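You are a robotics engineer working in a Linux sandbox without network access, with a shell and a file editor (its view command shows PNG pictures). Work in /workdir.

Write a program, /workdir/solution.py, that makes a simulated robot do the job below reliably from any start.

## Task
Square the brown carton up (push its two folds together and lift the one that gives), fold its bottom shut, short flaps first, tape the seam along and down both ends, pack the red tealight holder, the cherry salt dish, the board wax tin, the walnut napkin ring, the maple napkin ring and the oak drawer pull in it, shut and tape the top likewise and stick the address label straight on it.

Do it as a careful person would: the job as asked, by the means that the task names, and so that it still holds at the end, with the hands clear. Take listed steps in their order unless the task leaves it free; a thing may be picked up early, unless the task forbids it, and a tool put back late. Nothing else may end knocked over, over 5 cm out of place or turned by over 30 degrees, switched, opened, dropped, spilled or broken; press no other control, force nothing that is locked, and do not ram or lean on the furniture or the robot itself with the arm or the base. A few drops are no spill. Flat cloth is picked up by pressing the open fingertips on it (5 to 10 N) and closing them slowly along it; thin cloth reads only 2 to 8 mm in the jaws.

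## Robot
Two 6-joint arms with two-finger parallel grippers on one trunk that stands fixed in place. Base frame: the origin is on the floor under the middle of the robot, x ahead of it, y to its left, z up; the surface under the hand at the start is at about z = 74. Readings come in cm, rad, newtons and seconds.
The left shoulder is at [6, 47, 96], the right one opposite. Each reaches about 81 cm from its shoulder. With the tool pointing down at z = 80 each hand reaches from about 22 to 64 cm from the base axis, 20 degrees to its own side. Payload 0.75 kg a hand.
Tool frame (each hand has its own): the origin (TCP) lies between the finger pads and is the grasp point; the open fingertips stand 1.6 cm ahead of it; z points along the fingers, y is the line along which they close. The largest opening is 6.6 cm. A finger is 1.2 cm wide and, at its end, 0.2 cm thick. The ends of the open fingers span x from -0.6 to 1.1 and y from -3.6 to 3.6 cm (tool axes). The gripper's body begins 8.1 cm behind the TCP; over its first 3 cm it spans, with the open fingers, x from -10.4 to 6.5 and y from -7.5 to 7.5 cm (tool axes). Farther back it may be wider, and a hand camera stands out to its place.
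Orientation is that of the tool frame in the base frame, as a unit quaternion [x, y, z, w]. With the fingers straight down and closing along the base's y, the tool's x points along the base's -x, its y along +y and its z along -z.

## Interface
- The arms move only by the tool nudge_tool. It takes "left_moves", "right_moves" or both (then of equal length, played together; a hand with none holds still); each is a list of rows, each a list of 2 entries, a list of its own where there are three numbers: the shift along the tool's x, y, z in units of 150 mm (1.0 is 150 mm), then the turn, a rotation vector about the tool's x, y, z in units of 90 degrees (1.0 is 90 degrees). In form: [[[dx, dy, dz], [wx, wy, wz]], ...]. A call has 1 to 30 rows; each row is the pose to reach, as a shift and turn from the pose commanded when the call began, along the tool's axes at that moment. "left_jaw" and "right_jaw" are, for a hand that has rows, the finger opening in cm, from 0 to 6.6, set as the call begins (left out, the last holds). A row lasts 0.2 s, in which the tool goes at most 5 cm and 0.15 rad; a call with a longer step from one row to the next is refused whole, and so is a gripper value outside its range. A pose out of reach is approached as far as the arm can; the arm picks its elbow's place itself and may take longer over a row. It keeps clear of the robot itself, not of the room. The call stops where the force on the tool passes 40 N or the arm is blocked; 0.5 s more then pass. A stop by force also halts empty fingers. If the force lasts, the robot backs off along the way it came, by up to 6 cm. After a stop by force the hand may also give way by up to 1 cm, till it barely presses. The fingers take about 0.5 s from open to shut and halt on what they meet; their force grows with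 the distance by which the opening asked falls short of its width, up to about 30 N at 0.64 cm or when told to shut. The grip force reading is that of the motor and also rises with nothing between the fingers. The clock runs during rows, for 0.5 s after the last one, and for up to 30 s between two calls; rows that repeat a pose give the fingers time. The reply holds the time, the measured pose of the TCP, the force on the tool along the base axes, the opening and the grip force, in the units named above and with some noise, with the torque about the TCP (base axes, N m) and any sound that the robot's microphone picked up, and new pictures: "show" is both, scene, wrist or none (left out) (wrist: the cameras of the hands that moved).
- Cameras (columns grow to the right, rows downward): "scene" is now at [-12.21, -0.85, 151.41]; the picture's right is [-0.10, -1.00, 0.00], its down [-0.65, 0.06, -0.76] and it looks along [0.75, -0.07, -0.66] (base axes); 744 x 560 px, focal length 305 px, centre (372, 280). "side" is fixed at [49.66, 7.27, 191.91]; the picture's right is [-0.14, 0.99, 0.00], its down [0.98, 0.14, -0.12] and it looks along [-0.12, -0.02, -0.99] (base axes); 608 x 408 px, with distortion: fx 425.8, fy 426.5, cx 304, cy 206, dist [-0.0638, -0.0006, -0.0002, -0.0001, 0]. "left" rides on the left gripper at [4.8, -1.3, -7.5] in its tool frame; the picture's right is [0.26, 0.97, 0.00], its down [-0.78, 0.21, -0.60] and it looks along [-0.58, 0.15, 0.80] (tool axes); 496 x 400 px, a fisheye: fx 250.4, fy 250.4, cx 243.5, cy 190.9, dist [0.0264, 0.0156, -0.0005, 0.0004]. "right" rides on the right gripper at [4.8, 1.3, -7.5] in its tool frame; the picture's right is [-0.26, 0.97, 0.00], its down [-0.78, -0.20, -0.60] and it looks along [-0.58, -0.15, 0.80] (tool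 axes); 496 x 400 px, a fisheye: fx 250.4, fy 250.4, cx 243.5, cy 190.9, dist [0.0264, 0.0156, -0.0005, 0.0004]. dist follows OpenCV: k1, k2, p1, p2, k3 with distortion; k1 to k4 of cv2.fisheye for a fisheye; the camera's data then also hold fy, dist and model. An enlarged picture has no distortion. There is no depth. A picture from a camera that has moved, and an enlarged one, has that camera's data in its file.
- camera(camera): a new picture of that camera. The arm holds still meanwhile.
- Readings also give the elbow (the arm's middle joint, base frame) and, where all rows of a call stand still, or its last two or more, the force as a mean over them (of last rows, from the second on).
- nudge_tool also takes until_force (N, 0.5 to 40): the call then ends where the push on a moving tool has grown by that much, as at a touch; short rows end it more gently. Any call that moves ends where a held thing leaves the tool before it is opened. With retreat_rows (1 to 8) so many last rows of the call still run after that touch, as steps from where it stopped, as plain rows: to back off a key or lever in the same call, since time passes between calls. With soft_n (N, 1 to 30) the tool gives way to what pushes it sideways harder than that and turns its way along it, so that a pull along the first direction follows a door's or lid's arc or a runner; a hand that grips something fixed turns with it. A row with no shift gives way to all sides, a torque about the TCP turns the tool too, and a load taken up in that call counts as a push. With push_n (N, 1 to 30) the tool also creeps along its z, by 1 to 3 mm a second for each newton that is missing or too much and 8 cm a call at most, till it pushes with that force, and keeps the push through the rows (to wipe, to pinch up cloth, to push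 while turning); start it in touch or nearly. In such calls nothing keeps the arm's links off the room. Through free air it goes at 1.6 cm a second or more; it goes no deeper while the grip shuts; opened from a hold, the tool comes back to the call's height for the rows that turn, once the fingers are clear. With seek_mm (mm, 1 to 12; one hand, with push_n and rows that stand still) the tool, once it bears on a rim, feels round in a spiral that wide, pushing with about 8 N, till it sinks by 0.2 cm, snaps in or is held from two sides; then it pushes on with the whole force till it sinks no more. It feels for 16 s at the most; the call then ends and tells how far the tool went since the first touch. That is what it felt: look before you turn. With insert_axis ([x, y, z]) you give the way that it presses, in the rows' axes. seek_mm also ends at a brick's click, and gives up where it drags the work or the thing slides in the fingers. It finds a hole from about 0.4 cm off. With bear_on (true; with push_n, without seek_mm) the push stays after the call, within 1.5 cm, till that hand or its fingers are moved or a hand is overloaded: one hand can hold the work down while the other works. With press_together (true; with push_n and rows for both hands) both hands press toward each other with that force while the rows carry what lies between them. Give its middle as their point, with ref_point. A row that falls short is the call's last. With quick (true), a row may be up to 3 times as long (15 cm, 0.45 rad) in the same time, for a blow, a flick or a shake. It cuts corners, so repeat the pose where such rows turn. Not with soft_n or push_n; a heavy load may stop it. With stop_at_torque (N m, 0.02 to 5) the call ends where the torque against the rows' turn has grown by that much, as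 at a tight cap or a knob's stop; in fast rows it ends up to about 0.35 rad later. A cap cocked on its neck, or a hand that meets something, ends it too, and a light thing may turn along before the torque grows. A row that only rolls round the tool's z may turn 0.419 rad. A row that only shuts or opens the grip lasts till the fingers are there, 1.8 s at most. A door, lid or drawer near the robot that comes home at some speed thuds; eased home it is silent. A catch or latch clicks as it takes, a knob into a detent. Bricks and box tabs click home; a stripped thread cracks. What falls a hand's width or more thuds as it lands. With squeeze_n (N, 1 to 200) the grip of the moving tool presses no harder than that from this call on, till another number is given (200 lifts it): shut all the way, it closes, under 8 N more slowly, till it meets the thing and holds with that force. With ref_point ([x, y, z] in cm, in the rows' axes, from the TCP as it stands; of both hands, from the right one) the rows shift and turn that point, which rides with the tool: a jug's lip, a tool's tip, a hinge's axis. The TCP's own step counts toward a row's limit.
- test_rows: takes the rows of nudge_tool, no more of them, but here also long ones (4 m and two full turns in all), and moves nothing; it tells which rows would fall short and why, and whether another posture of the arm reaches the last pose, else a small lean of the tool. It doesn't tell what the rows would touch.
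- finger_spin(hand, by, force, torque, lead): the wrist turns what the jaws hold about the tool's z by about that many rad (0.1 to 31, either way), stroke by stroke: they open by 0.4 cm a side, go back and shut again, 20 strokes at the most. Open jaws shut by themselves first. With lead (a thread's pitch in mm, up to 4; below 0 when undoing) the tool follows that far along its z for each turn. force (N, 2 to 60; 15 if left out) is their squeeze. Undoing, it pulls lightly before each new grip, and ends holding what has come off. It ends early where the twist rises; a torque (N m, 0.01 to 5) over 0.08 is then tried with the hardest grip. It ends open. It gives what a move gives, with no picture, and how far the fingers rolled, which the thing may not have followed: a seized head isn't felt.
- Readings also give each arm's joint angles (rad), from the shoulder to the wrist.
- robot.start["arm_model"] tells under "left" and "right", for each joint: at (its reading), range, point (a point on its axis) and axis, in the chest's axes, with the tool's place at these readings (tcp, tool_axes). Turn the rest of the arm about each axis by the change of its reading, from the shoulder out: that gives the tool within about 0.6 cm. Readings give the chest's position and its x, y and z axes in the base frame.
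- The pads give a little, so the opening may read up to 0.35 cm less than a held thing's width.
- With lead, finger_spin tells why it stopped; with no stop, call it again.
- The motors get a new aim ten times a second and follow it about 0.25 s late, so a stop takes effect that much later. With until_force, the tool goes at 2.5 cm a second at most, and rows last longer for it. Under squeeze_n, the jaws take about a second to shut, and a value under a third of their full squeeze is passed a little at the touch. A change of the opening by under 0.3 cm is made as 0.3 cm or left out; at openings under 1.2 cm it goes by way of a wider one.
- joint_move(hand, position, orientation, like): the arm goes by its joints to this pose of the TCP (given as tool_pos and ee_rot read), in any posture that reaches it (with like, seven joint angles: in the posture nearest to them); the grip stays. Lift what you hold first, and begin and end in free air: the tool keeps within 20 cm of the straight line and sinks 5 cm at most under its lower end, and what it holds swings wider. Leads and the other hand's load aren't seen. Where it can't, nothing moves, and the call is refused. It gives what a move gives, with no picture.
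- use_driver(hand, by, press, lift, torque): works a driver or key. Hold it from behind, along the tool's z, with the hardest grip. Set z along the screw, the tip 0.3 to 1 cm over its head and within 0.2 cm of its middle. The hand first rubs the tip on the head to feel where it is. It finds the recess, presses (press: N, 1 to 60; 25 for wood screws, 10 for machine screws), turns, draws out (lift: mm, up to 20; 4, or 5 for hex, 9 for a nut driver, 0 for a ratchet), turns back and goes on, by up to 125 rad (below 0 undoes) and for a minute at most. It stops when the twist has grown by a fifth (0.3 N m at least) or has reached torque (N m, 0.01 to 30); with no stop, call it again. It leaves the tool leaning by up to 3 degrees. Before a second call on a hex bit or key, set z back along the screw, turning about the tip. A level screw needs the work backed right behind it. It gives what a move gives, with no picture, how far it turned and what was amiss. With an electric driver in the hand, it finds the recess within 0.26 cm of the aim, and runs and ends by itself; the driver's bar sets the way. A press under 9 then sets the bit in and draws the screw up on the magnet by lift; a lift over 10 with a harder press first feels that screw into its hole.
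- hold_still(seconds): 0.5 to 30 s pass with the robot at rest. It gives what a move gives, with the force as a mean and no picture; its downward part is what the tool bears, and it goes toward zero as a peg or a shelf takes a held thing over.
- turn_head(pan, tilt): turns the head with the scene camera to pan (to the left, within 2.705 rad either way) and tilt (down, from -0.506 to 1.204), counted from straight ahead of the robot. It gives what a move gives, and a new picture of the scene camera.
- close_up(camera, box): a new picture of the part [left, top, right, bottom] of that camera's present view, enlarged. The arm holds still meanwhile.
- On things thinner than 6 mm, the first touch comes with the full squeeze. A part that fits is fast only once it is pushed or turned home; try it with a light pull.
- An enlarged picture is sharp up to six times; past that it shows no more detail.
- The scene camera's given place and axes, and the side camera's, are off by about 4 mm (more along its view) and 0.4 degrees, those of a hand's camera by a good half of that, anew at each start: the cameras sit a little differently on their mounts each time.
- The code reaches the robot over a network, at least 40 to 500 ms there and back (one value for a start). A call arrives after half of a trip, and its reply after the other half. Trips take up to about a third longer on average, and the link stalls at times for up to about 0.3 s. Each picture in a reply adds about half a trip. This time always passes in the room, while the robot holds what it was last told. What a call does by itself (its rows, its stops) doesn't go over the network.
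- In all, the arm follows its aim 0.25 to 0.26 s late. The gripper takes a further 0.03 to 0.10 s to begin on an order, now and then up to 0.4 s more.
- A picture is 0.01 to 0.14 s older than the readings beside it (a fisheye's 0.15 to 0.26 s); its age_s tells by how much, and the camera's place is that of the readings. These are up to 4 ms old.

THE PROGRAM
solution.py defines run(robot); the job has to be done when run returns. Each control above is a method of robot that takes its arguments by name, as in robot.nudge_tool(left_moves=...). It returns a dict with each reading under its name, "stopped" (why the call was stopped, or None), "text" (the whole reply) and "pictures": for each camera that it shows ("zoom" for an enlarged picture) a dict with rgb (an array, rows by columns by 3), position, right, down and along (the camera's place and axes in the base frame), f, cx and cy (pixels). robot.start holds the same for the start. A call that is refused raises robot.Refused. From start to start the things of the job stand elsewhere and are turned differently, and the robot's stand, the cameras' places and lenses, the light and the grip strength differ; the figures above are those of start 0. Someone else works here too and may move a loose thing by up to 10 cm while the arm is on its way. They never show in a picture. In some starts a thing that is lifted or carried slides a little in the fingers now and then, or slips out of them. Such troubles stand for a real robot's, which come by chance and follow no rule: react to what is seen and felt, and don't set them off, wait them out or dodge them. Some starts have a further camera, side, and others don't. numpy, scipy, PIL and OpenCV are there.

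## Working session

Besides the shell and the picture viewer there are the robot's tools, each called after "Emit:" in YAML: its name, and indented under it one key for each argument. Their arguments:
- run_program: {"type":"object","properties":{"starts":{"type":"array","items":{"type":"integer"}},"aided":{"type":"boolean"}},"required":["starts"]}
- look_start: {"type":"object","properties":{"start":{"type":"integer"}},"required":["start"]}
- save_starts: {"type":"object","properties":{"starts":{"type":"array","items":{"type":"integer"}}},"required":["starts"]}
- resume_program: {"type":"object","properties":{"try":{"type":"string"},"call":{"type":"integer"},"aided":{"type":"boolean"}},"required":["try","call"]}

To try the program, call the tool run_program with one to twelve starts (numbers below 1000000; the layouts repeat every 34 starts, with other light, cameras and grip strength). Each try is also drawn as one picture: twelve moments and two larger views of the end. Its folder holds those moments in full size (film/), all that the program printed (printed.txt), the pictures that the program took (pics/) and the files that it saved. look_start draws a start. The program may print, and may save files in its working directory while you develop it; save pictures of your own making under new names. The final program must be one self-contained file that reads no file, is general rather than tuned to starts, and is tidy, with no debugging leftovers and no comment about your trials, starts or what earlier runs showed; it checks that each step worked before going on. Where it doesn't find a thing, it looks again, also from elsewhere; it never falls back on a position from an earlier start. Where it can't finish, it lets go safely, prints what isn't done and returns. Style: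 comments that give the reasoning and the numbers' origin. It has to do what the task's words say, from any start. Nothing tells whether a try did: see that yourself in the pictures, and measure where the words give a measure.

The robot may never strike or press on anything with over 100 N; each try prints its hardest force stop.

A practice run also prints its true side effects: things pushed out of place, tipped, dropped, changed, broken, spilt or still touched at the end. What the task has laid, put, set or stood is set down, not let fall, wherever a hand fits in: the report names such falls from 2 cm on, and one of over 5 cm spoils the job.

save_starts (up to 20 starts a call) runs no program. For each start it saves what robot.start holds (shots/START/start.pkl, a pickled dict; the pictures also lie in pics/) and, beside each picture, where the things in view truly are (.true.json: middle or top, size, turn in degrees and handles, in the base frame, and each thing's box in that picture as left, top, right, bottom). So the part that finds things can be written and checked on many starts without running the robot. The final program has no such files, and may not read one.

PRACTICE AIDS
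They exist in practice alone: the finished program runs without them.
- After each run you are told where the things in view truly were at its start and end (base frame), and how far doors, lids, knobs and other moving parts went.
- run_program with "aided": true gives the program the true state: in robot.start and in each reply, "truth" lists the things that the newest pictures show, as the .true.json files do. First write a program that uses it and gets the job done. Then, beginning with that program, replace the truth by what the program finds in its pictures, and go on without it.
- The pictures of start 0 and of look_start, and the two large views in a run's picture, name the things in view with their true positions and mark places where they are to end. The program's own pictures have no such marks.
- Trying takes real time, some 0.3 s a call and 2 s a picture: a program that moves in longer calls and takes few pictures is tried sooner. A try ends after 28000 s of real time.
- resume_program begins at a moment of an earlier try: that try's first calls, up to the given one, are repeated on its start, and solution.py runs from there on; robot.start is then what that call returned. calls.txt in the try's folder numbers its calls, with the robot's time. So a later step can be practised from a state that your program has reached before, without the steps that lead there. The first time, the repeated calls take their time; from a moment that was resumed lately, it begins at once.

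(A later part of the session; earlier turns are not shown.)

```bash
cd /workdir/dev; cat p/d_bench.py p/k_job.py; cat mock4.py
```

```text
# ---------------------------------------------------------------------------------------------
# The bench: what stands where, and how the arms and the camera really sit
# ---------------------------------------------------------------------------------------------

def hand_points(opening):
    """Points on the outside of a gripper, in its tool frame."""
    points = [(x, side * (opening / 2 + y), z) for side in (1, -1)
              for z, xs, y in ((1.6, (-0.2, 0.9), 0.15), (-1.4, (-1.3, 1.5), 1.5),
                               (-3.2, (-2.1, 2.1), 2.4), (-5, (-2.9, 2.9), 2.8)) for x in xs]
    for xs, ys, zs in (((-3, 3), np.linspace(-7.6, 7.6, 7), (-7.5, -10)),       # the fingers' rail
                       ((4.3, 6.3), (-2.3, 0, 2.3), (-7.3, -9.5)),              # the hand camera
                       ((-6, -9, -11.5), (-2.3, 2.3), (-8.3, -12.5)),           # a block opposite it
                       ((-3.5, 0, 3.5), (-3.5, 0, 3.5), (-14, -17, -20))):      # the wrist
        points += itertools.product(xs, ys, zs)
    return np.array(points, float)


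def swept(poses, opening):
    """The same points for a hand in some poses."""
    return np.concatenate([pose[0] + hand_points(opening) @ pose[1].T for pose in poses])


def read_pose(reading, arm):
    return (vec(*reading[arm.name + '_tool_pos']),
            Rotation.from_quat(reading[arm.name + '_ee_rot']).as_matrix())


def park(arm):
    """Where a hand waits, out of the camera's view of the table."""
    return vec(25, 44 * arm.side, 104), DOWN


class Bench:
    """Knows the table's things and keeps the calibration."""

    # Fingertip x, y (toward the hand's own side) and z, the wrist's lean along x and along that y,
    # and the hand's yaw. Chosen so that the camera sees both tips and each joint's error shows.
    SHOWS = [(24, 37, 88, 15, -20, 20), (33, 29, 87, 25, 25, 0), (42, 38, 87, 30, 25, 0),
             (45, 38, 87, -15, 15, 60), (30, 23, 87, -5, 35, 20), (24, 28, 102, -10, 20, 40),
             (25, 23, 102, 15, 5, 60), (29, 9, 96, 25, 25, 20), (45, 4, 88, -5, 0, 0),
             (27, 1, 88, 15, 35, 10), (29, -14, 88, 15, 30, 10), (27, -10, 102, 15, 30, -10)]
    # How large the errors are expected to be, after the robot's description: see Arm.calibrate
    # and View.remount for their order.
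    ARM_ERRORS = np.r_[rad([1, 0.7, 0.7, 3, 3, 3]), 0.8, 0.8, 0.4, rad([0.3, 0.3])]
    ERRORS = np.r_[ARM_ERRORS, ARM_ERRORS, 0.4, 0.4, 0.6, rad([0.4, 0.4, 0.4])]

    def __init__(self, body):
        self.body = body
        self.errors = np.zeros(28)  # in units of ERRORS
        self.shots, self.touches = [], []
        self.whole = None
        self.goods = make_goods()  # those that are still to be packed
        self.board, self.gun, self.label = make_board(), make_gun(), make_label()
        self.carton, self.surveyed = None, False
        self.stand = None  # x, y and yaw at which the carton is to be taped
        self.front = self.back = None  # x of the table's front edge and of the standing card

    # ----- looking -----

    def prepare(self):
        self.anchor()
        self.whole = self.body.call('turn_head', pan=0, tilt=0.8)['pictures']['scene']
        self.calibrate()
        self.survey()

    def close_up(self, camera, size, pixels, spare):
        low, high = pixels.min(axis=0), pixels.max(axis=0)
        part = size * np.clip(np.max((high - low + 2 * spare) / size), 1 / 6, 0.99)
        corner = np.clip((low + high - part) / 2, 0, size - 1 - part)
        box = [int(v) for v in np.r_[corner, corner + part]]
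        return self.body.call('close_up', camera=camera, box=box)['pictures']['zoom']

    def view(self, points, margin=0):
        """A close-up by the scene camera that shows the points with a margin in cm."""
        points = np.reshape(points, (-1, 3))
        mount = (self.errors * self.ERRORS)[22:]
        whole = View(self.whole, mount)
        spare = margin * whole.scale(points.mean(axis=0))
        return View(self.close_up('scene', whole.size, whole.project(points), spare), mount)

    def hand_view(self, arm, points, margin=0):
        """Likewise by a hand's camera, a fisheye: its pixels grow with the angle from its axis."""
        start, (p, R) = self.body.start, self.body.pose(arm)
        whole = View(start['pictures'][arm.name]).carried(read_pose(start, arm), (p, R))
        local = (np.reshape(points, (-1, 3)) - whole.position) @ whole.axes.T
        aside = np.linalg.norm(local[:, :2], axis=1, keepdims=True)
        pixels = whole.centre + whole.f * np.arctan2(aside, local[:, 2:]) * local[:, :2] / aside
        spare = margin * whole.f / np.linalg.norm(local.mean(axis=0))
        picture = self.close_up(arm.name, whole.size, pixels, spare)
        return View(picture).carried(read_pose(self.body.reading, arm), (p, R))

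    def edges(self, points, margin=0):
        return Edges(self.view(points, margin))

    def retire(self, *arms):
        self.body.move(**{arm.name: self.body.arc(arm, park(arm)) for arm in arms or self.body.arms},
                       step=4.8, twist=0.14)

    def anchor(self):
        self.retire()
        for arm in self.body.arms:
            self.body.anchor(arm)

    def let_go(self, arm):
        """What a hand still carries is set down before the fingers open."""
        body = self.body
        if arm.jaw == 0 and body.opening(arm) > 0.15:
            if arm.load:
                with suppress(Halted):
                    body.shift(arm, (TABLE + 2 - arm.aim[0][2]) * Z, step=1, until_force=12)
            body.jaws(arm, min(body.opening(arm) + 2.5, 6.6))
        arm.load, arm.push_at = [], TIP

    def draw_back(self):
        """After a failed step: each hand lets go, backs off along its fingers, rises and is parked."""
        for arm in self.body.arms:
            self.let_go(arm)
            p, R = arm.aim[:2]
            p = p - 3 * R[:, 2]
            if p[2] < 98:
                with suppress(Halted):
                    self.body.go(arm, [(p, R), (vec(*p[:2], 98), R)], step=1.5)
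        self.anchor()

    def regain(self):
        """Makes ready for another attempt at a step."""
        self.draw_back()
        if self.surveyed:
            self.see_carton(reach=4, others=self.carton.variants(), arm=self.body.left)

    def looks(self, points, reach, arm=None):
        """Pictures and how far to search them: near the points, then as far off as someone may
        have moved a thing. With a free hand, then also with that hand aside and by its camera.
        """
        for reach in (reach, 12.0):
            yield self.edges(points, reach), reach
        if arm:
            self.retire(arm)
            yield self.edges(points, 26), 26.0
            middle = np.reshape(points, (-1, 3)).mean(axis=0)
            outward = unit(level(middle - arm.shoulder))
            pose = level(middle) - 16 * outward + 100 * Z, frame_zx(-Z, -outward)
            self.body.go(arm, self.body.arc(arm, pose), step=4.8, twist=0.14, hold=2,
                         **{arm.name + '_jaw': 6.6})
            edges = Edges(self.hand_view(arm, points, 12))
            self.retire(arm)
            yield edges, 12.0

    def spot(self, thing):
        """Finds a thing again. The hand on its side of the table has to be free."""
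        arm = self.body.left if thing.place[1] > 0 else self.body.right
        for edges, reach in self.looks(thing.points(), 3.0, arm):
            place, merit = self.search(thing, edges, reach)
            log('  spot', thing.name, reach, place.round(1), f'{merit:.2f}')
            if merit > thing.enough:
                thing.place = place
                return
        raise Trouble(f"the {thing.name} can't be seen")

    def search(self, thing, edges, reach):
        """Its best place near the last one, and the merit there."""
        if thing in self.goods and self.surveyed:
            # The other wares, the carton and the table's front could all pass for a wooden ware.
            others = [other.points() for other in self.goods if other is not thing]
            front = block((10, -30, TABLE), (self.front + 1, 80, TABLE))
            edges.leave_out([*others, *self.carton.panels(), front])
        return thing.find(edges, thing.place, (reach, reach))

    def spot_ware(self, ware):
        """Likewise for a ware, which stands lower if it is no longer on the board."""
        def on_board():
            return self.board.distance(placed(NONE, *ware.place)) <= 0

        self.spot(ware)
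        if on_board() != (ware.foot > 0):
            self.spot(self.board)
            ware.foot = BOARD * on_board()
            self.spot(ware)

    def spot_fallen(self, ware):
        """A ware that has slipped out may have bounced a good way, and may have turned over."""
        for edges, reach in self.looks(ware.points(), 18.0, self.body.left):
            found = [(*self.search(ware.resting(tilt), edges, reach), tilt) for tilt in ware.tilts]
            place, merit, tilt = max(found, key=lambda lead: lead[1])
            log('  fallen', ware.name, reach, place.round(1), tilt, f1([f[1] * 10 for f in found]), [Dev.seen.get(ware.name, {}).get(k) for k in ('centre', 'tilt')])
            ware.resting(tilt)
            if merit > 0.3:  # wood shows faintly on the bare table
                ware.place, ware.enough = place, min(0.4, 0.8 * merit)
                return
        raise Trouble(f"the {ware.name} can't be found again")

    def see_carton(self, shape=(), reach=2.0, others=(), arm=None, hidden=0.0):
        """Finds the carton again, or one of some other guesses, and fits the named state entries.

        Hidden is the share of its edges that can't be expected to show.
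        """
        for edges, reach in self.looks(self.carton.panels(), reach, arm):
            turns = range(-8, 9, 4) if reach < 12 else range(-45, 46, 5)
            found = [guess.located(edges, (reach, reach), turns) for guess in (self.carton, *others)]
            if shape:
                found = [guess.refined(edges, [0, 1, 2, *shape], [0.4, 0.4, 1] + [4] * len(shape))
                         for guess in found]
            carton = max(found, key=lambda guess: guess.fit)
            log_seen(carton)
            enough = 0.36 if carton.flaps.max() > 45 else 0.46  # open flaps show best
            if carton.fit + hidden > enough:
                self.carton = carton
                return edges
        raise Trouble("the carton isn't where or how it should be")

    def survey(self):
        """Finds everything on the table; the hands are out of the way."""
        edges = self.edges([(21, 0, TABLE), (78, 0, TABLE), (45, -66, TABLE), (45, 60, TABLE)])
        self.front, self.back = self.table_front(edges), self.card_front(edges.view)
        for thing, near, reach in ((self.board, (50, 30), (22, 28)), (self.gun, (48, -25), (20, 25)),
                                   (self.label, (52, -45), (22, 22))):
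            thing.place = thing.find(edges, vec(*near), reach)[0]
            self.spot(thing)
        edges = self.edges(self.board.at(self.board.spots), 6)
        for ware in self.goods:
            ware.place, merit = ware.find(edges, self.board.place[:2], (16, 16))
            if merit < 0.5:
                self.spot_ware(ware)
        edges = self.edges(block((22, -36, TABLE), (66, 36, TABLE)))
        self.carton = Carton([44, 0, 0] + FLAT).located(edges, (16, 22), range(-180, 180, 3))
        self.see_carton(arm=self.body.left)
        self.surveyed = True

    @staticmethod
    def table_front(edges):
        """The farthest long edge across the view; the deck hides the table nearer than x = 22."""
        shifts = np.arange(22, 34, 0.25)[:, None] * X
        scores = np.max([edges.sweep(line(vec(-lean, -40, TABLE), vec(lean, 40, TABLE)), shifts, 1)
                         for lean in np.arange(-2, 2.1, 0.25)], axis=0)
        return np.max(shifts[scores > 0.7, 0], initial=22.0)

    @staticmethod
    def card_front(view):
        """The nearest wide patch of white behind the carton: the foot of the instruction card."""
        xs, ys = np.arange(50, 76.0), np.arange(-30, 21.0)
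        tints = sample(view.tints(), view.project(np.stack(np.meshgrid(xs, ys, TABLE), -1)[:, :, 0]))
        white = (np.linalg.norm(tints[..., :2] - WHITE[:2], axis=-1) < 0.12) & (tints[..., 2] > -0.15)
        return np.min(xs[ndimage.binary_opening(white, np.ones((9, 2))).any(axis=0)], initial=76.0)

    def room(self, points, without=()):
        """The least distance from points (last but one axis) to what is not to be touched."""
        things = [self.board, self.gun, self.label] + self.goods
        gaps = [thing.distance(points) for thing in things if thing not in without]
        gaps.append(np.maximum(points[..., 0] - DECK_FRONT, points[..., 2] - DECK_TOP) - 1)
        card = self.back + 0.4 * (points[..., 2] - TABLE)  # it leans back, behind the carton
        gaps.append(card - points[..., 0] + 99 * (np.abs(points[..., 1] + 4) > 29))
        gaps.append(points[..., 1] - self.label.place[1] + 15)  # a wall may stand right of the feeder
        return np.min(gaps, axis=(0, -1))

    # ----- calibrating -----

    def calibrate(self):
        """Shows the camera each open hand in twelve poses and fits the errors to what it saw."""
        body, self.shots = self.body, []
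        for arm in body.arms:
            for x, y, z, ahead, aside, yaw in self.SHOWS:
                R = frame_zy(leaning((X, ahead), (arm.side * Y, aside)), heading(90 + arm.side * yaw))
                pose = tip_at(vec(x, arm.side * y, z), R)
                body.go(arm, body.arc(arm, pose), step=4.8, twist=0.14, hold=1,
                        **{arm.name + '_jaw': 6.6})
                view = self.view(pose[0], 8)
                self.shots.append(FingerShot(view, arm, *body.joints(arm)))
            self.retire(arm)
        for shot in self.shots:
            shot.search(2.8)  # the tips lie up to 2.5 cm from where they are read
        for noise in (15, 5):
            self.adjust(noise)
        for reach, noise in ((12, 3), (6, 1.5), (3, 1)):
            for shot in self.shots:
                shot.snap(reach)
            self.adjust(noise)
        for arm in body.arms:
            misses = np.concatenate([shot.misses() for shot in self.shots if shot.arm is arm])
            if np.sum(np.abs(misses) < 1) < 200:  # of some 800 outline points
                raise Trouble(f'the {arm.name} fingers could not be made out')
        for shot in self.shots:
            shot.forget_picture()

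    def adjust(self, noise=1.0):
        """Least squares over the finger outlines, the touches of the table and the priors."""
        def apply(errors):
            errors = errors * self.ERRORS
            self.body.left.calibrate(errors[:11])
            self.body.right.calibrate(errors[11:22])
            for shot in self.shots:
                shot.view.remount(errors[22:])

        def residuals(errors):
            apply(errors)
            misses = np.concatenate([shot.misses() for shot in self.shots]) / noise
            # Stray marks count little, and about nine neighbouring marks make one measurement.
            misses = np.sign(misses) * np.sqrt(2 * np.log1p(misses ** 2 / 2)) / 3
            heights = [lowest(*arm.true_pose(q)) + fine[2] - TABLE for arm, q, fine in self.touches]
            return np.r_[misses, np.divide(heights, 0.06), errors]

        self.errors = least_squares(residuals, self.errors, max_nfev=25, ftol=1e-4).x
        apply(self.errors)
        for arm in self.body.arms:
            arm.aim = arm.true_pose(arm.q) + arm.aim[2:]


def lowest(p, R):
    """Height of the shut fingertips' lowest corner."""
    return (p + block((-0.16, -0.14, 1.6), (0.84, 0.14, 1.6)) @ R.T)[:, 2].min()


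# ---------------------------------------------------------------------------------------------
# The job
# ---------------------------------------------------------------------------------------------

ATTEMPTS = 4  # at each step; every one starts from a fresh look at the carton
MISHAPS = (Trouble, ValueError, cv2.error)  # the last two come from a fit with nothing to work on


class Job:
    PUT_BACK = 'putting the tape gun back'

    def __init__(self, bench):
        self.bench = bench
        self.turning, self.folding, self.taping = Turning(bench), Folding(bench), Taping(bench)
        self.labelling, packing = Labelling(bench), Packing(bench)
        self.steps = [
            ('finding the things', bench.prepare),
            ('squaring the carton up', Squaring(bench).run),
            ('standing it bottom up', self.turning.stand_on_top_flaps),
            ('shutting and taping its bottom', self.seal),
            ('turning it over', self.turning.turn_over),
            ('moving it within reach', self.turning.shunt),
            ('opening its top', self.folding.spread_long_flaps),
            *((f'packing the {ware.name}', partial(packing.pack, ware)) for ware in bench.goods),
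            ('shutting and taping its top', self.seal),
            (self.PUT_BACK, self.taping.slide_home),
            ('sticking the label on', self.label)]

    def seal(self):
        self.taping.fetch()
        self.turning.straighten()
        self.taping.make_ready()
        self.folding.shut()
        self.taping.run()

    def label(self):
        if not self.labelling.held:
            self.turning.straighten()
        self.labelling.run()

    def attempt(self, what, step):
        """Tells whether the step was done."""
        for attempt in range(ATTEMPTS):
            try:
                if attempt:
                    self.bench.regain()
                step()
                return True
            except MISHAPS as trouble:
                log_trouble(trouble)
                print(f'Trouble with {what}: {trouble}.')
        return False

    def tidy_up(self):
        for step in (self.bench.draw_back, self.taping.slide_home, self.bench.draw_back):
            with suppress(*MISHAPS):
                step()

    def run(self):
        undone = []
        for index, (what, step) in enumerate(self.steps):
            if not self.attempt(what, step):
                self.tidy_up()
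                undone.append(what)
                if what != self.PUT_BACK:  # all other steps build on one another
                    undone += [later for later, _ in self.steps[index + 1:]]
                    break
        if undone:
            print(f'Not done: {"; ".join(undone)}.')
        else:
            print('The carton is packed, taped and labelled.')


def run(robot):
    Job(Bench(Body(robot))).run()
"""kinematic dry run of the whole job: python3 mock4.py [layouts] ; W=x,y,yaw env forces the work place"""
from u2 import *
import traceback,re; from lay2 import allthings
FILES=sorted(f for f in os.listdir('/workdir/dev/p') if f[1]=='_' and f.endswith('.py'))
g=lib(*FILES); globals().update(g)
for k in set(re.findall(r'\b(log\w*)\(',''.join(open('/workdir/dev/p/'+f).read() for f in FILES)))-{'log1p'}: g[k]=lambda *a,**k:''
class Dev: shots=[]; seen={'red tape gun':{'centre':0}}
g['Dev']=Dev
SKIP=('hands','reach','rise','fly','run','roll','go','move','plan','shift','jaws','<listcomp>','<genexpr>','press','release','arc','posture','swing')
def where(st): return [f.name for f in st if f.filename=='<string>' and f.name not in SKIP][-1:]
class MB(Body):
    def tip(s,arm): return arm.aim[0]
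    def __init__(s):
        s.left,s.right=s.arms=Arm('left',1),Arm('right',-1); s.heard=[]; s.reading={'right_grasp_force':float(os.environ.get('G',21))}; s.held=5; s.rec=[]; s.tag=''; s.w={'left':6.6,'right':6.6}; s.calls=0
        for a in s.arms: a.q=a.posture(*park(a),like=np.zeros(6),bend=1); a.aim=park(a)+(NONE,); a.sent=a.chain(a.q)[:2]
    def call(s,c,**k): s.calls+=1; return dict(stopped=None,text='')
    def joints(s,a): return a.q,NONE
    def angles(s,a): return a.q
    def opening(s,a): return max(s.w[a.name],{"tape1":2.17*(a.name=='right'),"tape2":2.17*(a.name=='right'),"home":2.17,"pack":s.held,"stand":.3}.get(s.tag,0))
    def move(s,*a,**k):
        for h in s.w: s.w[h]=k.get(h+'_jaw',s.w[h])
        return Body.move(s,*a,**k)
    def plan(s,ways,*a):
        rows=Body.plan(s,ways,*a); tag=s.tag+'.'+''.join(where(traceback.extract_stack()))
        for r in rows: s.rec.append((tag,{a:(r[a][1:3] if a in r else (a.aim,a.q))+(s.w[a.name],a.torques(r[a][2])[0][1]*(r[a][3][1]<0) if a in r and a.load else 0) for a in s.arms},list(r),s.bench.carton,s.gone[:]))
        return rows
def fake(n):
    T=allthings(n); B=Bench(MB()); B.body.bench=B; B.body.gone=[]; B.front=28 if n in (1,5,8,9) or n>11 else 23.5; B.back=72
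    pl=lambda k,off=vec(0,0,0),d=0:np.r_[(vec(*T[k]['centre'])+about_z(rad(T[k]['yaw']))@off)[:2],T[k]['yaw']+d]
    for w in B.goods: w.place=pl(w.name) if w.name in T else vec(99,99,0)
    B.board.place=pl('order board') if 'order board' in T else np.r_[np.mean([w.place[:2] for w in B.goods if w.place[0]<99],axis=0),T['red tealight holder']['yaw']+90]
    B.label.place=pl('address label',d=90); B.gun.place=pl('red tape gun',vec(3.5,.9,0)) if 'red tape gun' in T else vec(B.label.place[0]-6,B.label.place[1]+20,0)
    if os.path.exists(f'/workdir/dev/fronts/{n}'):
        d=eval(open(f'/workdir/dev/fronts/{n}').read()); B.front,B.back=d['front'],d['back']
        for t in [B.gun,B.board,B.label]+B.goods: t.place=vec(*d[t.name])
    B.carton=Carton(list(pl('brown carton',8*X))+FLAT); B.spot=B.spot_ware=B.hand_view=lambda *a,**k:None; B.see_carton=lambda *a,**k:Edges(None)
    B.all=B.goods[:]; return B
Squaring.feel_table=lambda s:(s.reach(s.fold_poses(s.carton,(.6,1.8),10),left_jaw=0,right_jaw=0),s.hands([s.fold_poses(s.carton,(.6,1.8),.3)]),1)
Squaring.squeeze=lambda s,h:(s.hands([s.fold_poses(s.carton,(0,0),.3)]),1)
_pick=Packing.pick
def pick(s,ware,*a): s.body.held=np.ptp(ware.upper_part()[:,1]); s.body.gone.append(ware); return _pick(s,ware,*a)
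Packing.pick=pick
class Edges:
    view=None
    def __init__(s,v): pass
g['Edges']=Edges; Thing.traced=lambda s,*a:(s.place,1); Taping.measure_gun=lambda s:None; Taping.seam_taped=Taping.end_taped=lambda *a:True; Folding.short_flaps_down=lambda s:True; Taping.slide_home=lambda s:(s.slide_gun(s.home,2),s.bench.retire(s.right)); Labelling.on_carton=lambda s:vec(*(s.carton.top-4.1*s.carton.n)[:2],s.carton.yaw+180); Labelling.still_in_feeder=lambda s:False
def panel_gap(c,P):
    q=c.panels(); a,b=q[:,1]-q[:,0],q[:,3]-q[:,0]; d=P[:,None]-q[:,0]
    s=np.clip((d*a).sum(-1)/(a*a).sum(-1),0,1); t=np.clip((d*b).sum(-1)/(b*b).sum(-1),0,1)
    return np.linalg.norm(d-s[...,None]*a-t[...,None]*b,axis=-1).min()-0.17
def report(B,lim=dict(room=0.7,hands=1.4,lim=3,q5=-1,deck=1.0,table=1.0,wall=2,tau=-0.5,box=1.5,gun=1.5,gbox=1.5)):
    out={}
    for tag,row,moved,c,gone in B.body.rec:
        P={}
        for a,((p,R,F),q,w,tau) in row.items():
            el,wr=a.chain(q)[2:4]; P[a]=np.r_[p+hand_points(w)@R.T,[el+(wr-el)*t-3*Z for t in np.linspace(0,1,8)]]
            o=out.setdefault(tag,{k:99 for k in lim})
            if a in moved:
                skip=gone+([B.gun] if tag[:4] in('tape','home') and a.name=='right' and 'flaps' not in tag else [])+([B.label] if tag=='label.take' else [])
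                new=dict(room=min([t.distance(P[a]).min() for t in [B.gun,B.label]+B.all if t not in skip]+[(B.back+.5*(P[a][:,2]-74)-P[a][:,0]+99*(P[a][:,1]>25)+99*(P[a][:,1]<-30)).min()]),
                    deck=np.maximum(P[a][:,0]-18,P[a][:,2]-83).min(),table=P[a][16:,2].min()-74,lim=deg(np.minimum(q-a.LOW,a.HIGH-q)).min(),q5=deg(abs(q[4])),wall=P[a][:,1].min()-B.label.place[1]+16,tau=11-tau,
                    box=panel_gap(c,P[a]) if ('retire' in tag or 'sw_' in tag or (tag[:4]=='pack' and (p[2]>90 or 'pick' in tag))) and tag[:5] not in('squar','stand') else 99)
                if tau or (tag[:4]=='tape' and a.name=='right' and tag[6:] in('lift_gun','lay_gun_down','lay_strip')):
                    G=p+(np.r_[Taping.HULL,B.gun.solid,(B.gun.solid[:4]+B.gun.solid[4:])/2]-Taping.GRIP)@(R@Taping.HELD.T).T
                    if tag[:4]=='tape':
                        new['gun']=min(B.label.distance(G).min(),np.maximum(G[:,0]-18,G[:,2]-83).min(),(B.back+.5*(G[:,2]-74)-G[:,0]+99*(G[:,1]<-30)).min())
                        if tag[6:] in('lift_gun','lay_gun_down'): new['gbox']=min(panel_gap(c,G),panel_gap(c,P[a]))
                for k in new: o[k]=min(o[k],new[k])
        a,b=P.values(); o['hands']=min(o['hands'],np.linalg.norm(a[:,None]-b,axis=2).min())
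    return '; '.join(t[:14]+' '+' '.join(f'{k}={v:.1f}' for k,v in o.items() if v<lim[k]) for t,o in out.items() if any(v<lim[k] for k,v in o.items()))
def dry(n,W=None,only=None):
    B=fake(n); e=''; Ws=[]
    wp=Turning.free_place
    def place(s,*u,**k): Ws.append(list(W) if W else wp(s,*u,**k)); return Ws[-1]
    Turning.free_place=place; G=[]; g['log']=lambda *a:G.append(a[2].tolist()) if a[0] in('  gun','  label at') else 0
    for tag,(_,f) in list(zip('seen square stand tape1 over shunt spread pack pack pack pack pack pack tape2 home label'.split(),Job(B).steps))[1:]:
        B.body.tag=tag
        try: f()
        except Trouble as t:
            e+=f' !{tag}.{"".join(where(traceback.extract_tb(t.__traceback__)))}: {t}'
            for a in B.body.arms: a.q=a.posture(*park(a),like=np.zeros(6),bend=1); a.aim=park(a)+(NONE,); a.sent=a.chain(a.q)[:2]; a.load=[]
            if tag in('square','stand','over'): break
    Turning.free_place=wp
    return f'{n} {np.array(Ws).ravel().round().astype(int).tolist()} gun{G[:1]} lab{G[-1][1:]} {report(B)}{e}'.replace('. ',' ')
if __name__=='__main__':
    from multiprocessing import Pool
    with Pool(2) as p:
        for r in p.imap(dry,[int(a) for a in sys.argv[1:]] or range(34)): print(r)
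```

```bash
cd /workdir/dev; sed -n 352,410p p/a_core.py; sed -n 1,110p p/e_square.py | head -120; grep -n "class FallenGun" -A45 p/c_things.py; grep -n "def make_gun" -B25 -A25 p/c_things.py
```

```text
                need += [np.linalg.norm(g - f) / 4 / shift for f, g in zip(a[2:], b[2:])]
            return int(np.ceil(max(need) - 1e-7))

        last = {arm: (arm.sent, arm.aim, arm.q, arm.slack) for arm in ways}
        before = {arm: arm.slack for arm in ways}
        rows = []
        try:
            for index in range(max(map(len, ways.values()))):
                legs, jointed = {}, {}
                for arm, way in ways.items():
                    goal = way[min(index, len(way) - 1)]
                    if not isinstance(goal, tuple):
                        jointed[arm], goal = (last[arm][2], goal), arm.true_pose(goal)
                    legs[arm] = (last[arm][1], (goal + (NONE,))[:3])
                count = parts(legs.values(), step, twist)
                for i in range(1, count + 1):
                    new = {}
                    for arm, (a, b) in legs.items():
                        was = last[arm][2]
                        if arm in jointed:
                            q = np.average(jointed[arm], axis=0, weights=(count - i, i))
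                            aim = arm.true_pose(q) + (NONE,)
                        else:
                            aim = arm.within_reach(between(a, b, i / count))
                            q = arm.posture(*aim[:2], like=was)
                        if np.abs(q - was).max() > 0.9:
                            raise Halted(f'the {arm.name} wrist would flip near {np.round(aim[0])}')
                        # A joint crosses its dead band once it has turned back by about 0.1 deg.
                        arm.slack = np.clip(arm.slack + (q - was) / rad(0.08), -1, 1)
                        new[arm] = (arm.chain(arm.command_for(q, aim[2]))[:2], aim, q, arm.slack)
                    fine = parts([(last[arm][0], new[arm][0]) for arm in ways],
                                 self.ROW_SHIFT, self.ROW_TURN)
                    rows += [{arm: (between(last[arm][0], new[arm][0], j / fine),) + new[arm][1:]
                              for arm in ways} for j in range(1, fine + 1)]
                    last = new
        finally:
            for arm in ways:
                arm.slack = before[arm]
        return rows

    def shift(self, arm, by, **options):
        self.move(**{arm.name: (arm.aim[0] + by, arm.aim[1])}, **options)

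    def go(self, arm, way, **options):
        self.move(**{arm.name: way}, **options)

    def jaws(self, arm, width, rows=4, **options):
        self.move(**{arm.name: arm.aim, arm.name + '_jaw': width}, hold=rows - 1, **options)

    def halt(self, reason):
        """After a stop the robot's aims are no longer ours: start afresh from where it stands."""
        for arm in self.arms:
            arm.q = self.angles(arm)
            arm.aim = self.pose(arm) + (NONE,)
            arm.sent = arm.chain(arm.q)[:2]
        raise Halted(reason)


# ---------------------------------------------------------------------------------------------
# What all steps of the job share
# ---------------------------------------------------------------------------------------------

def poke(arm, point, force=NONE):
    """Fingertips at a point, as upright as the arm's reach of 60 cm to the wrist allows."""
    outward = level(point - arm.shoulder)
    lean = deg(np.arcsin(np.clip((np.linalg.norm(outward) - 55) / 21.6, 0.1, 0.6)))
    return tip_at(point, frame_zx(leaning((-unit(outward), lean)), -outward), force)


def raised(pose, by):
    return pose[0] + by * Z, pose[1]


class Step:
    def __init__(self, bench):
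        self.bench, self.body = bench, bench.body
        self.left, self.right = self.body.arms

    @property
    def carton(self):
        return self.bench.carton

    def hands(self, poses, **options):
        """Moves both hands through a list of (left pose, right pose)."""
        self.body.move(*map(list, zip(*poses)), **options)

    def reach(self, poses, **options):
        """Takes both hands to poses through free air; the wrists keep their bends."""
        ways = [self.body.arc(arm, pose, arm.q[4]) for arm, pose in zip(self.body.arms, poses)]
        self.body.move(*ways, step=4.8, twist=0.14, **options)

    def fly(self, arm, pose, bend=1, **options):
        """Takes one hand to a pose through free air."""
        self.body.go(arm, self.body.arc(arm, pose, bend), step=4.8, twist=0.14, **options)

    def press(self, arm, way):
        """Goes down to a pose with a force, and lets all of that force come through.

        A joint that has hardly turned on the way may have its friction on the wrong side.
        """
        self.body.go(arm, way, step=1)
        torques = arm.torques(arm.q, arm.aim[2])[1]
        arm.slack = np.where(np.abs(torques) > 1, -np.sign(torques), arm.slack)
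        self.body.go(arm, arm.aim)

    def rise(self, by, *arms):
        self.body.move(**{arm.name: raised(arm.aim, by) for arm in arms or self.body.arms}, step=2)


# ---------------------------------------------------------------------------------------------
# Squaring the carton up
# ---------------------------------------------------------------------------------------------

CORNER = vec(0.84, 0, 1.6)  # the corner of the shut fingertips on their steeper side


def chisel(point, way, tilt, force=NONE):
    """Shut fingers that lean back from a push along a way, their leading corner at a point."""
    R = frame_zx(leaning((-way, tilt)), way)
    return point - R @ CORNER, R, force


class Squaring(Step):
    # The flat carton opens only if it is pushed close to its creases. The left one is 0.3 cm over
    # the table, and so is the corner of a 1 cm wide fingertip that stands on it at this tilt.
    TILT = 17

    def fold_poses(self, carton, gaps, height, force=NONE):
        """Both hands out from the flat carton's folds, their corners at a height."""
        return [chisel(level(fold) + (TABLE + height) * Z - gap * way, way, self.TILT, force)
                for fold, way, gap in zip(carton.creases()[::2], (carton.e, -carton.e), gaps)]

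    def squeezing_place(self):
        """How to move the flat carton, by as little as will do, so that both hands fit beside it."""
        bench, here = self.bench, self.carton.state[:3]
        outline = rectangle(-19, 19, -13.2, 13.2, 0.5).mean(axis=1)[::2]
        poses = self.fold_poses(Carton([0, 0, 0] + FLAT), (0.5, 2), 0.3)
        hands = swept(poses, 0) - TABLE * Z
        hands = hands[hands[:, 2] < 10]
        tips = np.array([(-20, 0, 0), (21.5, 0, 0)])
        yaws = [here[2]] + list(range(-114, -65, 6))
        spots = level(here) + np.array(list(itertools.product(range(-15, 9), range(-12, 13), [0])))
        options = []
        for yaw in yaws:
            def at(points):
                return placed(points, 0, 0, yaw) + spots[:, None]

            room = np.min([bench.room(at(hands)), bench.room(at(outline)) + 1,
                           at(tips)[..., 0].min(axis=1) - bench.front - 1, spots[:, 0] - 31], axis=0)
            effort = np.hypot(*(spots[:, :2] - here[:2]).T) + 0.25 * abs(wrap(yaw - here[2]))
            merit = np.minimum(room, 2.2) - 0.04 * effort + 2.0 * (effort < 0.01) * (room > 0.9)
            options += [(m, r, x, y, yaw) for m, r, (x, y, _) in zip(merit, room, spots)]
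        options.sort(reverse=True)
        tight = min(bench.room(placed(outline, *here)), 0.3) - 0.5
        for _, room, *place in options[:1500]:
            change = np.r_[place[:2] - here[:2], wrap(place[2] - here[2])]
            poses = self.fold_poses(Carton(place + FLAT), (0.5, 2), 0.3)
            if (abs(wrap(place[2] + 90)) < 35 and
                    all(arm.ease(pose) > 10 for arm, pose in zip(self.body.arms, poses)) and
                    all(bench.room(placed(outline, *(here + change * i / 8))) > tight
                        for i in range(1, 8))):
                log('place', here, change, f'room {room:.1f}')
                return change
        raise Trouble('there is no room for the hands beside the carton')

    def drag(self, change):
447:class FallenGun(Thing):
448-    """The gun at rest with its axes turned, known by the outlines of its parts."""
449-
450-    def __init__(self, axes):
451-        self.axes = axes
452-        self.lift = -(np.concatenate(HEAD + [HANDLE]) @ axes[2]).min() * Z
453-        self.parts = [self.lying(part) for part in HEAD + [HANDLE]]
454-        spots = [*ring_of_spots(5, 2.9), ROLLER - Z, ROLLER + Z,
455-                 *((x, -2.6, 3.1) for x in range(-18, -7, 2))]
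456-        super().__init__('tape gun', np.concatenate(self.parts), NO_STROKES, self.lying(spots),
457-                         [ORANGE] * 12 + [RED] * 6, [], 360)
458-
459-    def lying(self, points):
460-        return np.asarray(points, float) @ self.axes.T + self.lift
461-
462-    def strokes(self, view, place):
463-        return np.concatenate([silhouette(view, self.at(part, place)) for part in self.parts])
464-
465-
466-def make_label():
467-    """The label in its feeder: origin under the label's middle, its free end toward -x."""
468-    marks = np.concatenate([rectangle(-5, 5, -3.5, 3.5, 7.5),
469-                            rectangle(-2.6, 9.15, -5.9, 5.9, 7.3)[12:36]])
470-    spots = [(x, y, 7.5) for x in (-4.5, -1, 1.5, 4.5) for y in (-3.1, 3.1)]
471-    return Thing('address label', None, marks, spots, WHITE, [(-5, 9.3, -6, 6, 0, 7.6)], 360)
413-    knob = [lathed((1.5, 2.2), (2.08, 2.7), (2.08, 2.9), (1.3, 3.5)), lathed((1.6, 0), (1.6, 0.4))]
414-    return [Ware('red tealight holder', cube, (2, 2.3), (0.4, 0.19, -0.58), period=90),
415-            Ware('cherry salt dish', bowl, (2.33, 2.55), (0.19, -0.02, -0.16)),
416-            Ware('board wax tin', tin, (2.3, 1.8), (-0.4, 0.1, -0.3), under=(-0.13, 0.21, 0.2)),
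417-            Ware('walnut napkin ring', barrel, (1.68, 1.85), (-0.01, 0.17, -0.48)),
418-            Ware('maple napkin ring', barrel, (1.68, 1.85), (-0.11, 0.15, 0.24)),
419-            Ware('oak drawer pull', knob, (None, 1.0), (0, 0, -0.09), side=78)]
420-
421-
422-def make_board():
423-    spots = [(x, y, BOARD) for x in (-8.2, 0, 8.2) for y in (-12.2, -4.4, 4.4, 12.2)]
424-    return Thing('board of goods', None, rectangle(-9, 9, -13, 13, BOARD), spots,
425-                 (-0.28, 0.2, -0.35), [(-9, 9, -13, 13, 0, BOARD)], 180)
426-
427-
428-# The tape gun's frame is that in which it lies on its side plate: the origin is under the roll's
429-# hub, and x points from the handle to the roller.
430-ROLLER = vec(10.6, -6, 2.9)
431-HEAD = [lathed((5.4, 0.5), (5.4, 5.3)), lathed((1.22, 0.3), (1.22, 5.4)) + level(ROLLER),
432-        np.array([(-7.4, 1.4, 0), (-7.4, -4.3, 0), (10.1, -6.8, 0), (10.7, -5.9, 0), (3, 1.4, 0)])]
433-HANDLE = block((-18.85, -3.6, 1.7), (-6.2, -1.6, 4.5))
434-RED, ORANGE = (0.79, 0.2, -0.8), (0.24, -0.39, -0.42)  # of the handle and of the tape
435-WHITE = (-0.17, 0.26, 0.56)  # of paper
436-
437-
438:def make_gun():
439-    marks = np.concatenate([circle(5.3 * Z, 3.75), circle(5.3 * Z, 5.4),
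440-                            circle(ROLLER + 2.5 * Z, 1.22, count=10)])
441-    spots = list(ring_of_spots(2.5, 5.3)) + [(x, -2.6, 4.5) for x in range(-17, -7, 2)]
442-    bulk = [(0, 0, 0, 0, 5.4, 5.8), (5, 10, -6, -2, 2, 5.8), (-18, -5, -2.6, -2.6, 1.2, 4.7),
443-            (-7, -4, -2, 2, 0, 0.5)]
444-    return Thing('tape gun', HANDLE, marks, spots, RED, bulk, 360)
445-
446-
447-class FallenGun(Thing):
448-    """The gun at rest with its axes turned, known by the outlines of its parts."""
449-
450-    def __init__(self, axes):
451-        self.axes = axes
452-        self.lift = -(np.concatenate(HEAD + [HANDLE]) @ axes[2]).min() * Z
453-        self.parts = [self.lying(part) for part in HEAD + [HANDLE]]
454-        spots = [*ring_of_spots(5, 2.9), ROLLER - Z, ROLLER + Z,
455-                 *((x, -2.6, 3.1) for x in range(-18, -7, 2))]
456-        super().__init__('tape gun', np.concatenate(self.parts), NO_STROKES, self.lying(spots),
457-                         [ORANGE] * 12 + [RED] * 6, [], 360)
458-
459-    def lying(self, points):
460-        return np.asarray(points, float) @ self.axes.T + self.lift
461-
462-    def strokes(self, view, place):
463-        return np.concatenate([silhouette(view, self.at(part, place)) for part in self.parts])
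```

```bash
cd /workdir/dev; cat p/dev.py; cat LL
```

```text
# ================================ development only ================================
import pickle, glob, time, os
from PIL import Image
np.set_printoptions(precision=2, suppress=True, linewidth=200)
def log(*a):
    with open('log.txt', 'a') as f: print(*a, file=f)
class Dev:
    shots = []; n = 0; seen = {}; truth = {}; body = None
_call = Body.call
def call(self, control, **k):
    Dev.body = self
    r = _call(self, control, **k); Dev.n += 1
    self.heard = getattr(self, 'heard', []) + [w.strip() for l in r['text'].splitlines() if l.startswith('heard') for w in l[6:].split(',')]
    if r.get('truth'): Dev.truth = {t['name']: t for t in r['truth']}; Dev.seen.update(Dev.truth)
    if r.get('stopped'): log(f'  [{Dev.n}] stopped:', r['stopped'][:160])
    for l in r['text'].splitlines():
        if 'out of reach' in l: log(f'  [{Dev.n}]', l[:200])
    if r.get('pictures'):
        with open('pics.pkl', 'ab') as f:
            pickle.dump(dict(n=Dev.n, reading={k: v for k, v in self.reading.items() if k not in ('pictures', 'text', 'truth', 'arm_model')}, truth=dict(Dev.seen), now=list(Dev.truth)), f)
    return r
Body.call = call
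Body.tip = lambda self, arm: self.pose(arm)[0] + self.pose(arm)[1] @ TIP
def st(tag='', hands='lr', tr=None):
    b = Dev.body; f = lambda v: ','.join(f'{x:.1f}' for x in v); o = f'[{Dev.n}] {tag}'
    for arm in b.arms:
        if arm.name[0] in hands: o += f' | {arm.name[0]} tip={f(b.tip(arm))} e={f(b.lag(arm))} F={",".join("%.0f" % x for x in b.reading[arm.name + "_force"])} w={b.opening(arm)}'
    log(o + (' | ' + trs(tr) if tr else ''))
def trs(keys='all'):
    o = []
    for n, t in Dev.truth.items():
        if n == 'brown carton': o.insert(0, f'C {t["centre"]} yaw {t["yaw"]:.0f} tilt {t["tilt"]}')
        elif 'now' in t: o.append(''.join(w[0] for w in n[13:].replace(" flap", "").replace("bottom", "B").replace("top", "T").split()) + f'={t["now"]:.0f}')
    return ' '.join(sorted(x for x in o if keys == 'all' or x[0] == 'C' or x[:2] in keys.split()))
def save(job, tag):
    st0 = job.body.start; job.body.start = {k: v for k, v in st0.items() if k != 'arm_model'}
    rb = job.body.robot; rd = job.body.reading; job.body.robot = None; job.body.reading = {k: v for k, v in rd.items() if k not in ('pictures', 'arm_model')}
    def flat(o, memo={}): return o
    import copyreg, io
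    class P(pickle.Pickler):
        def reducer_override(s, o):
            if type(o).__name__ in CLASSES and not isinstance(o, type): return (eval, (f"__import__('types').SimpleNamespace(cls_='{type(o).__name__}')",), o.__dict__)
            return NotImplemented
    with open(f'ck_{tag}.pkl', 'wb') as f: P(f).dump((job, Dev.n, Dev.seen))
    job.body.robot = rb; job.body.reading = rd; log(f'== {tag} at call {Dev.n}')
CLASSES = ('Body', 'Arm', 'Bench', 'Carton', 'Thing', 'Ware', 'FingerShot', 'View')
def revive(o, memo):
    if id(o) in memo: return memo[id(o)]
    if hasattr(o, 'cls_'):
        n = memo[id(o)] = object.__new__(globals()[o.cls_]); n.__dict__.update({k: revive(v, memo) for k, v in o.__dict__.items() if k != 'cls_'}); return n
    if type(o) in (list, tuple): return type(o)(revive(v, memo) for v in o)
    if type(o) is dict: return {k: revive(v, memo) for k, v in o.items()}
    return o
def restore(robot, run, tag):
    """run: glob of run folders; the checkpoint whose truth is nearest to robot.start's is taken"""
    now = {t['name']: t for t in robot.start.get('truth') or []}; best = []
    for f in sorted(glob.glob(f'/workdir/runs/{run}*/ck_{tag}.pkl')):
        raw, n, seen = pickle.load(open(f, 'rb')); rd = raw.body.reading
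        d = sum(np.abs(np.subtract(t['centre'], seen[k]['centre'])).sum() for k, t in now.items() if k in seen and 'centre' in t)
        d += sum(np.abs(np.subtract(rd[k], robot.start[k])).sum() for k in ('left_tool_pos', 'right_tool_pos') if k in robot.start)
        best.append((round(d, 1), -len(best), f, raw, n, seen))
    d, _, f, raw, Dev.n, Dev.seen = min(best, key=lambda b: b[:2]); log('restored', f, d)
    Dev.start = int(f.split('start')[-1].split('/')[0].split('_')[0])
    job = revive(raw, {}); job.body.robot = robot; Dev.body = job.body
    return job
_plan = Body.plan
def plan(self, ways, *a):
    rows = _plan(self, ways, *a); Dev.rows = [{arm.name: r[arm] for arm in r} for r in rows]; return rows
Body.plan = plan
_move = Body.move
def move(self, *a, **k):
    try: _move(self, *a, **k)
    finally:
        with open('moves.pkl', 'ab') as f:
            pickle.dump(dict(n=Dev.n, rows=getattr(Dev, 'rows', None), hold=k.get('hold', 0), tag=getattr(Dev, 'tag', ''), zero={a.name: a.errors for a in self.arms}, load={a.name: a.load for a in self.arms},
                             reading={k: v for k, v in self.reading.items() if k not in ('pictures', 'text', 'truth', 'arm_model')}), f)
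Body.move = move
def ctruth():
    t = Dev.seen['brown carton']; return vec(*t['centre'][:2], t['yaw'])
def log_seen(c):
    t = Dev.seen.get('brown carton', {}); log(f'  [{Dev.n}] seen', c.state[:4].round(1), c.state[4:8].round(), f'fit {c.fit:.2f}', trs())
def log_fold(job, tag):
    l, r = job.corners(); t = Dev.seen['brown carton']
    log(f'  [{Dev.n}] {tag}: h {l[2]-74:.2f},{r[2]-74:.2f} span {np.linalg.norm(r-l):.2f}', f"lw {Dev.seen['brown carton left wall']['now']:.0f}/{t['tilt']:.0f} yaw {t['yaw']:.0f}")

def cpose():
    """true carton: tube middle, e, n (standing only)"""
    c = Dev.seen['brown carton']; a = rad(c['yaw']); u = vec(np.cos(a), np.sin(a), 0); e = u if u[0] > 0 else -u
    b = Dev.truth.get('brown carton back wall')
    if b is not None and 'brown carton' in Dev.truth: m = (vec(*c['centre']) + vec(*b['centre'])) / 2
    else: m = vec(*c['centre']) + 8.17 * left_of(u) * (1 if c['centre'][2] > 83 else -1)
    return m, e, left_of(e)
def cstr():
    m, e, n = cpose(); return f'C {m[0]:.1f},{m[1]:.1f},{m[2]-74:.1f} y{azimuth(e):.0f} t{Dev.seen["brown carton"]["tilt"]:.0f} w{Dev.seen["brown carton left wall"]["now"]:.0f}'
def fstr(end=None):
    if end is None: end = 'bottom' if Dev.seen['brown carton']['centre'][2] > 83 else 'top'
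    return end[0] + ' ' + ' '.join(f'{w[0]}{Dev.truth.get(f"brown carton {w} {end} flap", {}).get("now", np.nan):.0f}' for w in ('left', 'right', 'front', 'back'))
def f1(v): return ','.join(f'{x:.1f}' for x in v)
def log_hand(step, tag, *arms):
    b = step.body
    log(f'  [{Dev.n}] {tag}:', *[f'{a.name[0]} lag {f1(b.lag(a))} w {b.opening(a)} |' for a in arms], cstr())
def log_flaps(step, tag):
    b = step.body; log(f'  [{Dev.n}] {tag}:', fstr(), '| lag', *[f1(b.lag(a)) for a in b.arms], cstr())
def log_gun(step, tag):
    b = step.body; g = Dev.seen['red tape gun']; C = vec(*g['centre']); H = vec(*g['handles'][0]); u = unit(C - H)
    p, R = b.pose(b.right); w = unit(np.cross(u, R[:, 1])); a = turn(w, 10.25) @ u; r = C + 14 * a + 5.1 * np.cross(w, a)
    m, e, n = cpose(); top = m + 5.2 * Z; d = r - top; v = p + R @ b.right.push_at - top
    log(f'  [{Dev.n}] {tag}: roller {d@e:.1f},{d@n:.1f},{d[2]:.1f} rigid {v@e:.1f},{v@n:.1f},{v[2]:.1f} p{deg(np.arctan2(-a[2], a@e)):.0f} lean {deg(np.arcsin(a@n)):.0f} lag {f1(b.lag(b.right))} w {b.opening(b.right)} M {np.dot(b.reading["right_moment"], n):.2f} H {f1(R.T @ (H - p))}', ','.join(b.heard), fstr()[-7:], cstr()[:-7])
def log_fallen(step, gun):
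    t = Dev.seen['red tape gun']; log(f'  [{Dev.n}] takes it as', gun.place.round(1), gun.axes[2].round(1), 'view', step.in_view(gun, gun.place), '| true', t['centre'], t['handles'][0], t['yaw'], t['tilt'], cstr())
def log_goods(step):
    m, e, n = cpose()
    log('    ', *[f"{k.split()[-2][:4]}({d@e:.1f},{d@n:.1f},{t['foot_top_z'][0]-74:.1f})t{t['tilt']:.0f}" for k in Packing.SLOTS if k in Dev.seen for t in [Dev.seen[k]] for d in [vec(*t['centre']) - m] if np.linalg.norm(d) < 13], cstr())
def log_label(step, tag):
    t = Dev.seen['address label']; m, e, n = cpose(); d = vec(*t['centre']) - m - 5.2 * Z; b = step.body
    log(f'  [{Dev.n}] {tag}: label {d@e:.1f},{d@n:.1f},{d[2]:.1f} yaw {wrap(t["yaw"]-azimuth(e)-90,180):.0f} tilt {t["tilt"]} z {t["foot_top_z"]} lag {f1(b.lag(b.right))} w {b.opening(b.right)}', cstr())
def log_seen(c):
    log(f'  [{Dev.n}] seen', f1(c.state[:4]), c.state[4:8].round().astype(int), f'fit {c.fit:.2f} |', cstr(), fstr())
NAMES = 'seen square stand tape1 over shunt spread p1 p2 p3 p4 p5 pack tape2 home label'.split()
def log_trouble(t):
    import traceback
    log('RETRY', f'[{Dev.n}]', t, [f.name for f in traceback.extract_tb(t.__traceback__)][1:6]); st('x'); log(cstr(), fstr())
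def drive(robot, first=None, last='label', run='*', tries=4):
    """runs the steps from `first` (restored from the checkpoint before it) to `last`"""
    import traceback
    globals()['ATTEMPTS'] = tries
    try:
        i = NAMES.index(first or 'seen')
        bench = restore(robot, run, NAMES[i - 1]) if i else Bench(Body(robot)); Dev.body = bench.body
        job = Job(bench); names = [n for n in NAMES if n not in NAMES[7:13 - len(bench.goods)]]
        todo = [(n, s) for n, s in zip(names, job.steps) if i <= NAMES.index(n) <= NAMES.index(last)]
        def wrapped(name, f):
            def g():
                Dev.tag = name; f(); save(bench, name)
                if name == 'seen': open('places.txt', 'w').write(repr(dict(front=float(bench.front), back=float(bench.back), **{t.name: [round(float(v), 2) for v in t.place] for t in [bench.gun, bench.board, bench.label] + bench.goods})))
            return g
        job.steps = [(what, wrapped(n, f)) for n, (what, f) in todo]; job.run()
        return bench
    except Exception: log('CRASH', traceback.format_exc())

def log_shot(step, tag, arm, points, margin):
    log_view(step, tag, step.bench.view(points, margin) if arm is None else step.bench.hand_view(arm, points, margin))
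def log_view(step, tag, v):
    with open('views.pkl', 'ab') as f:
        pickle.dump(dict(n=Dev.n, tag=tag, step=Dev.tag, rgb=v.rgb.astype(np.uint8), position=v.position, right=v.axes[0], down=v.axes[1], along=v.axes[2], f=v.f, cx=v.centre[0], cy=v.centre[1], truth=dict(Dev.seen),
                         carton=(step.carton.state, step.carton.height), places={t.name: t.place for t in step.bench.goods + [step.bench.gun, step.bench.label]}, poses=[step.body.pose(a) for a in step.body.arms]), f)
def log_side(step, tag):
    b = step.body; p, R = b.pose(b.right); pt = p + R @ b.right.push_at
    if 'side' in b.start['pictures']:
        w = View(b.start['pictures']['side']); log_view(step, 'side ' + tag, View(step.bench.close_up('side', w.size, w.project(pt[None]), 10 * w.scale(pt))))
    log_shot(step, 'scene ' + tag, None, pt + 3 * Z, 10)
def _safe(f):
    def g(*a, **k):
        try: return f(*a, **k)
        except Exception as x: log('  logfail', f.__name__, repr(x)); return ''
    return g
for _n in [n for n in globals() if n.startswith('log_') or n in ('cstr', 'fstr', 'st')]: globals()[_n] = _safe(globals()[_n])
#!/bin/bash
# logs of all starts of run(s) $1 ; $2 = grep pattern
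cd /workdir; for d in $(ls -d runs/$1_* | sort -V); do echo "#### $d"; grep -E "${2:-.}" $d/log.txt | cut -c1-${3:-200}; done
```

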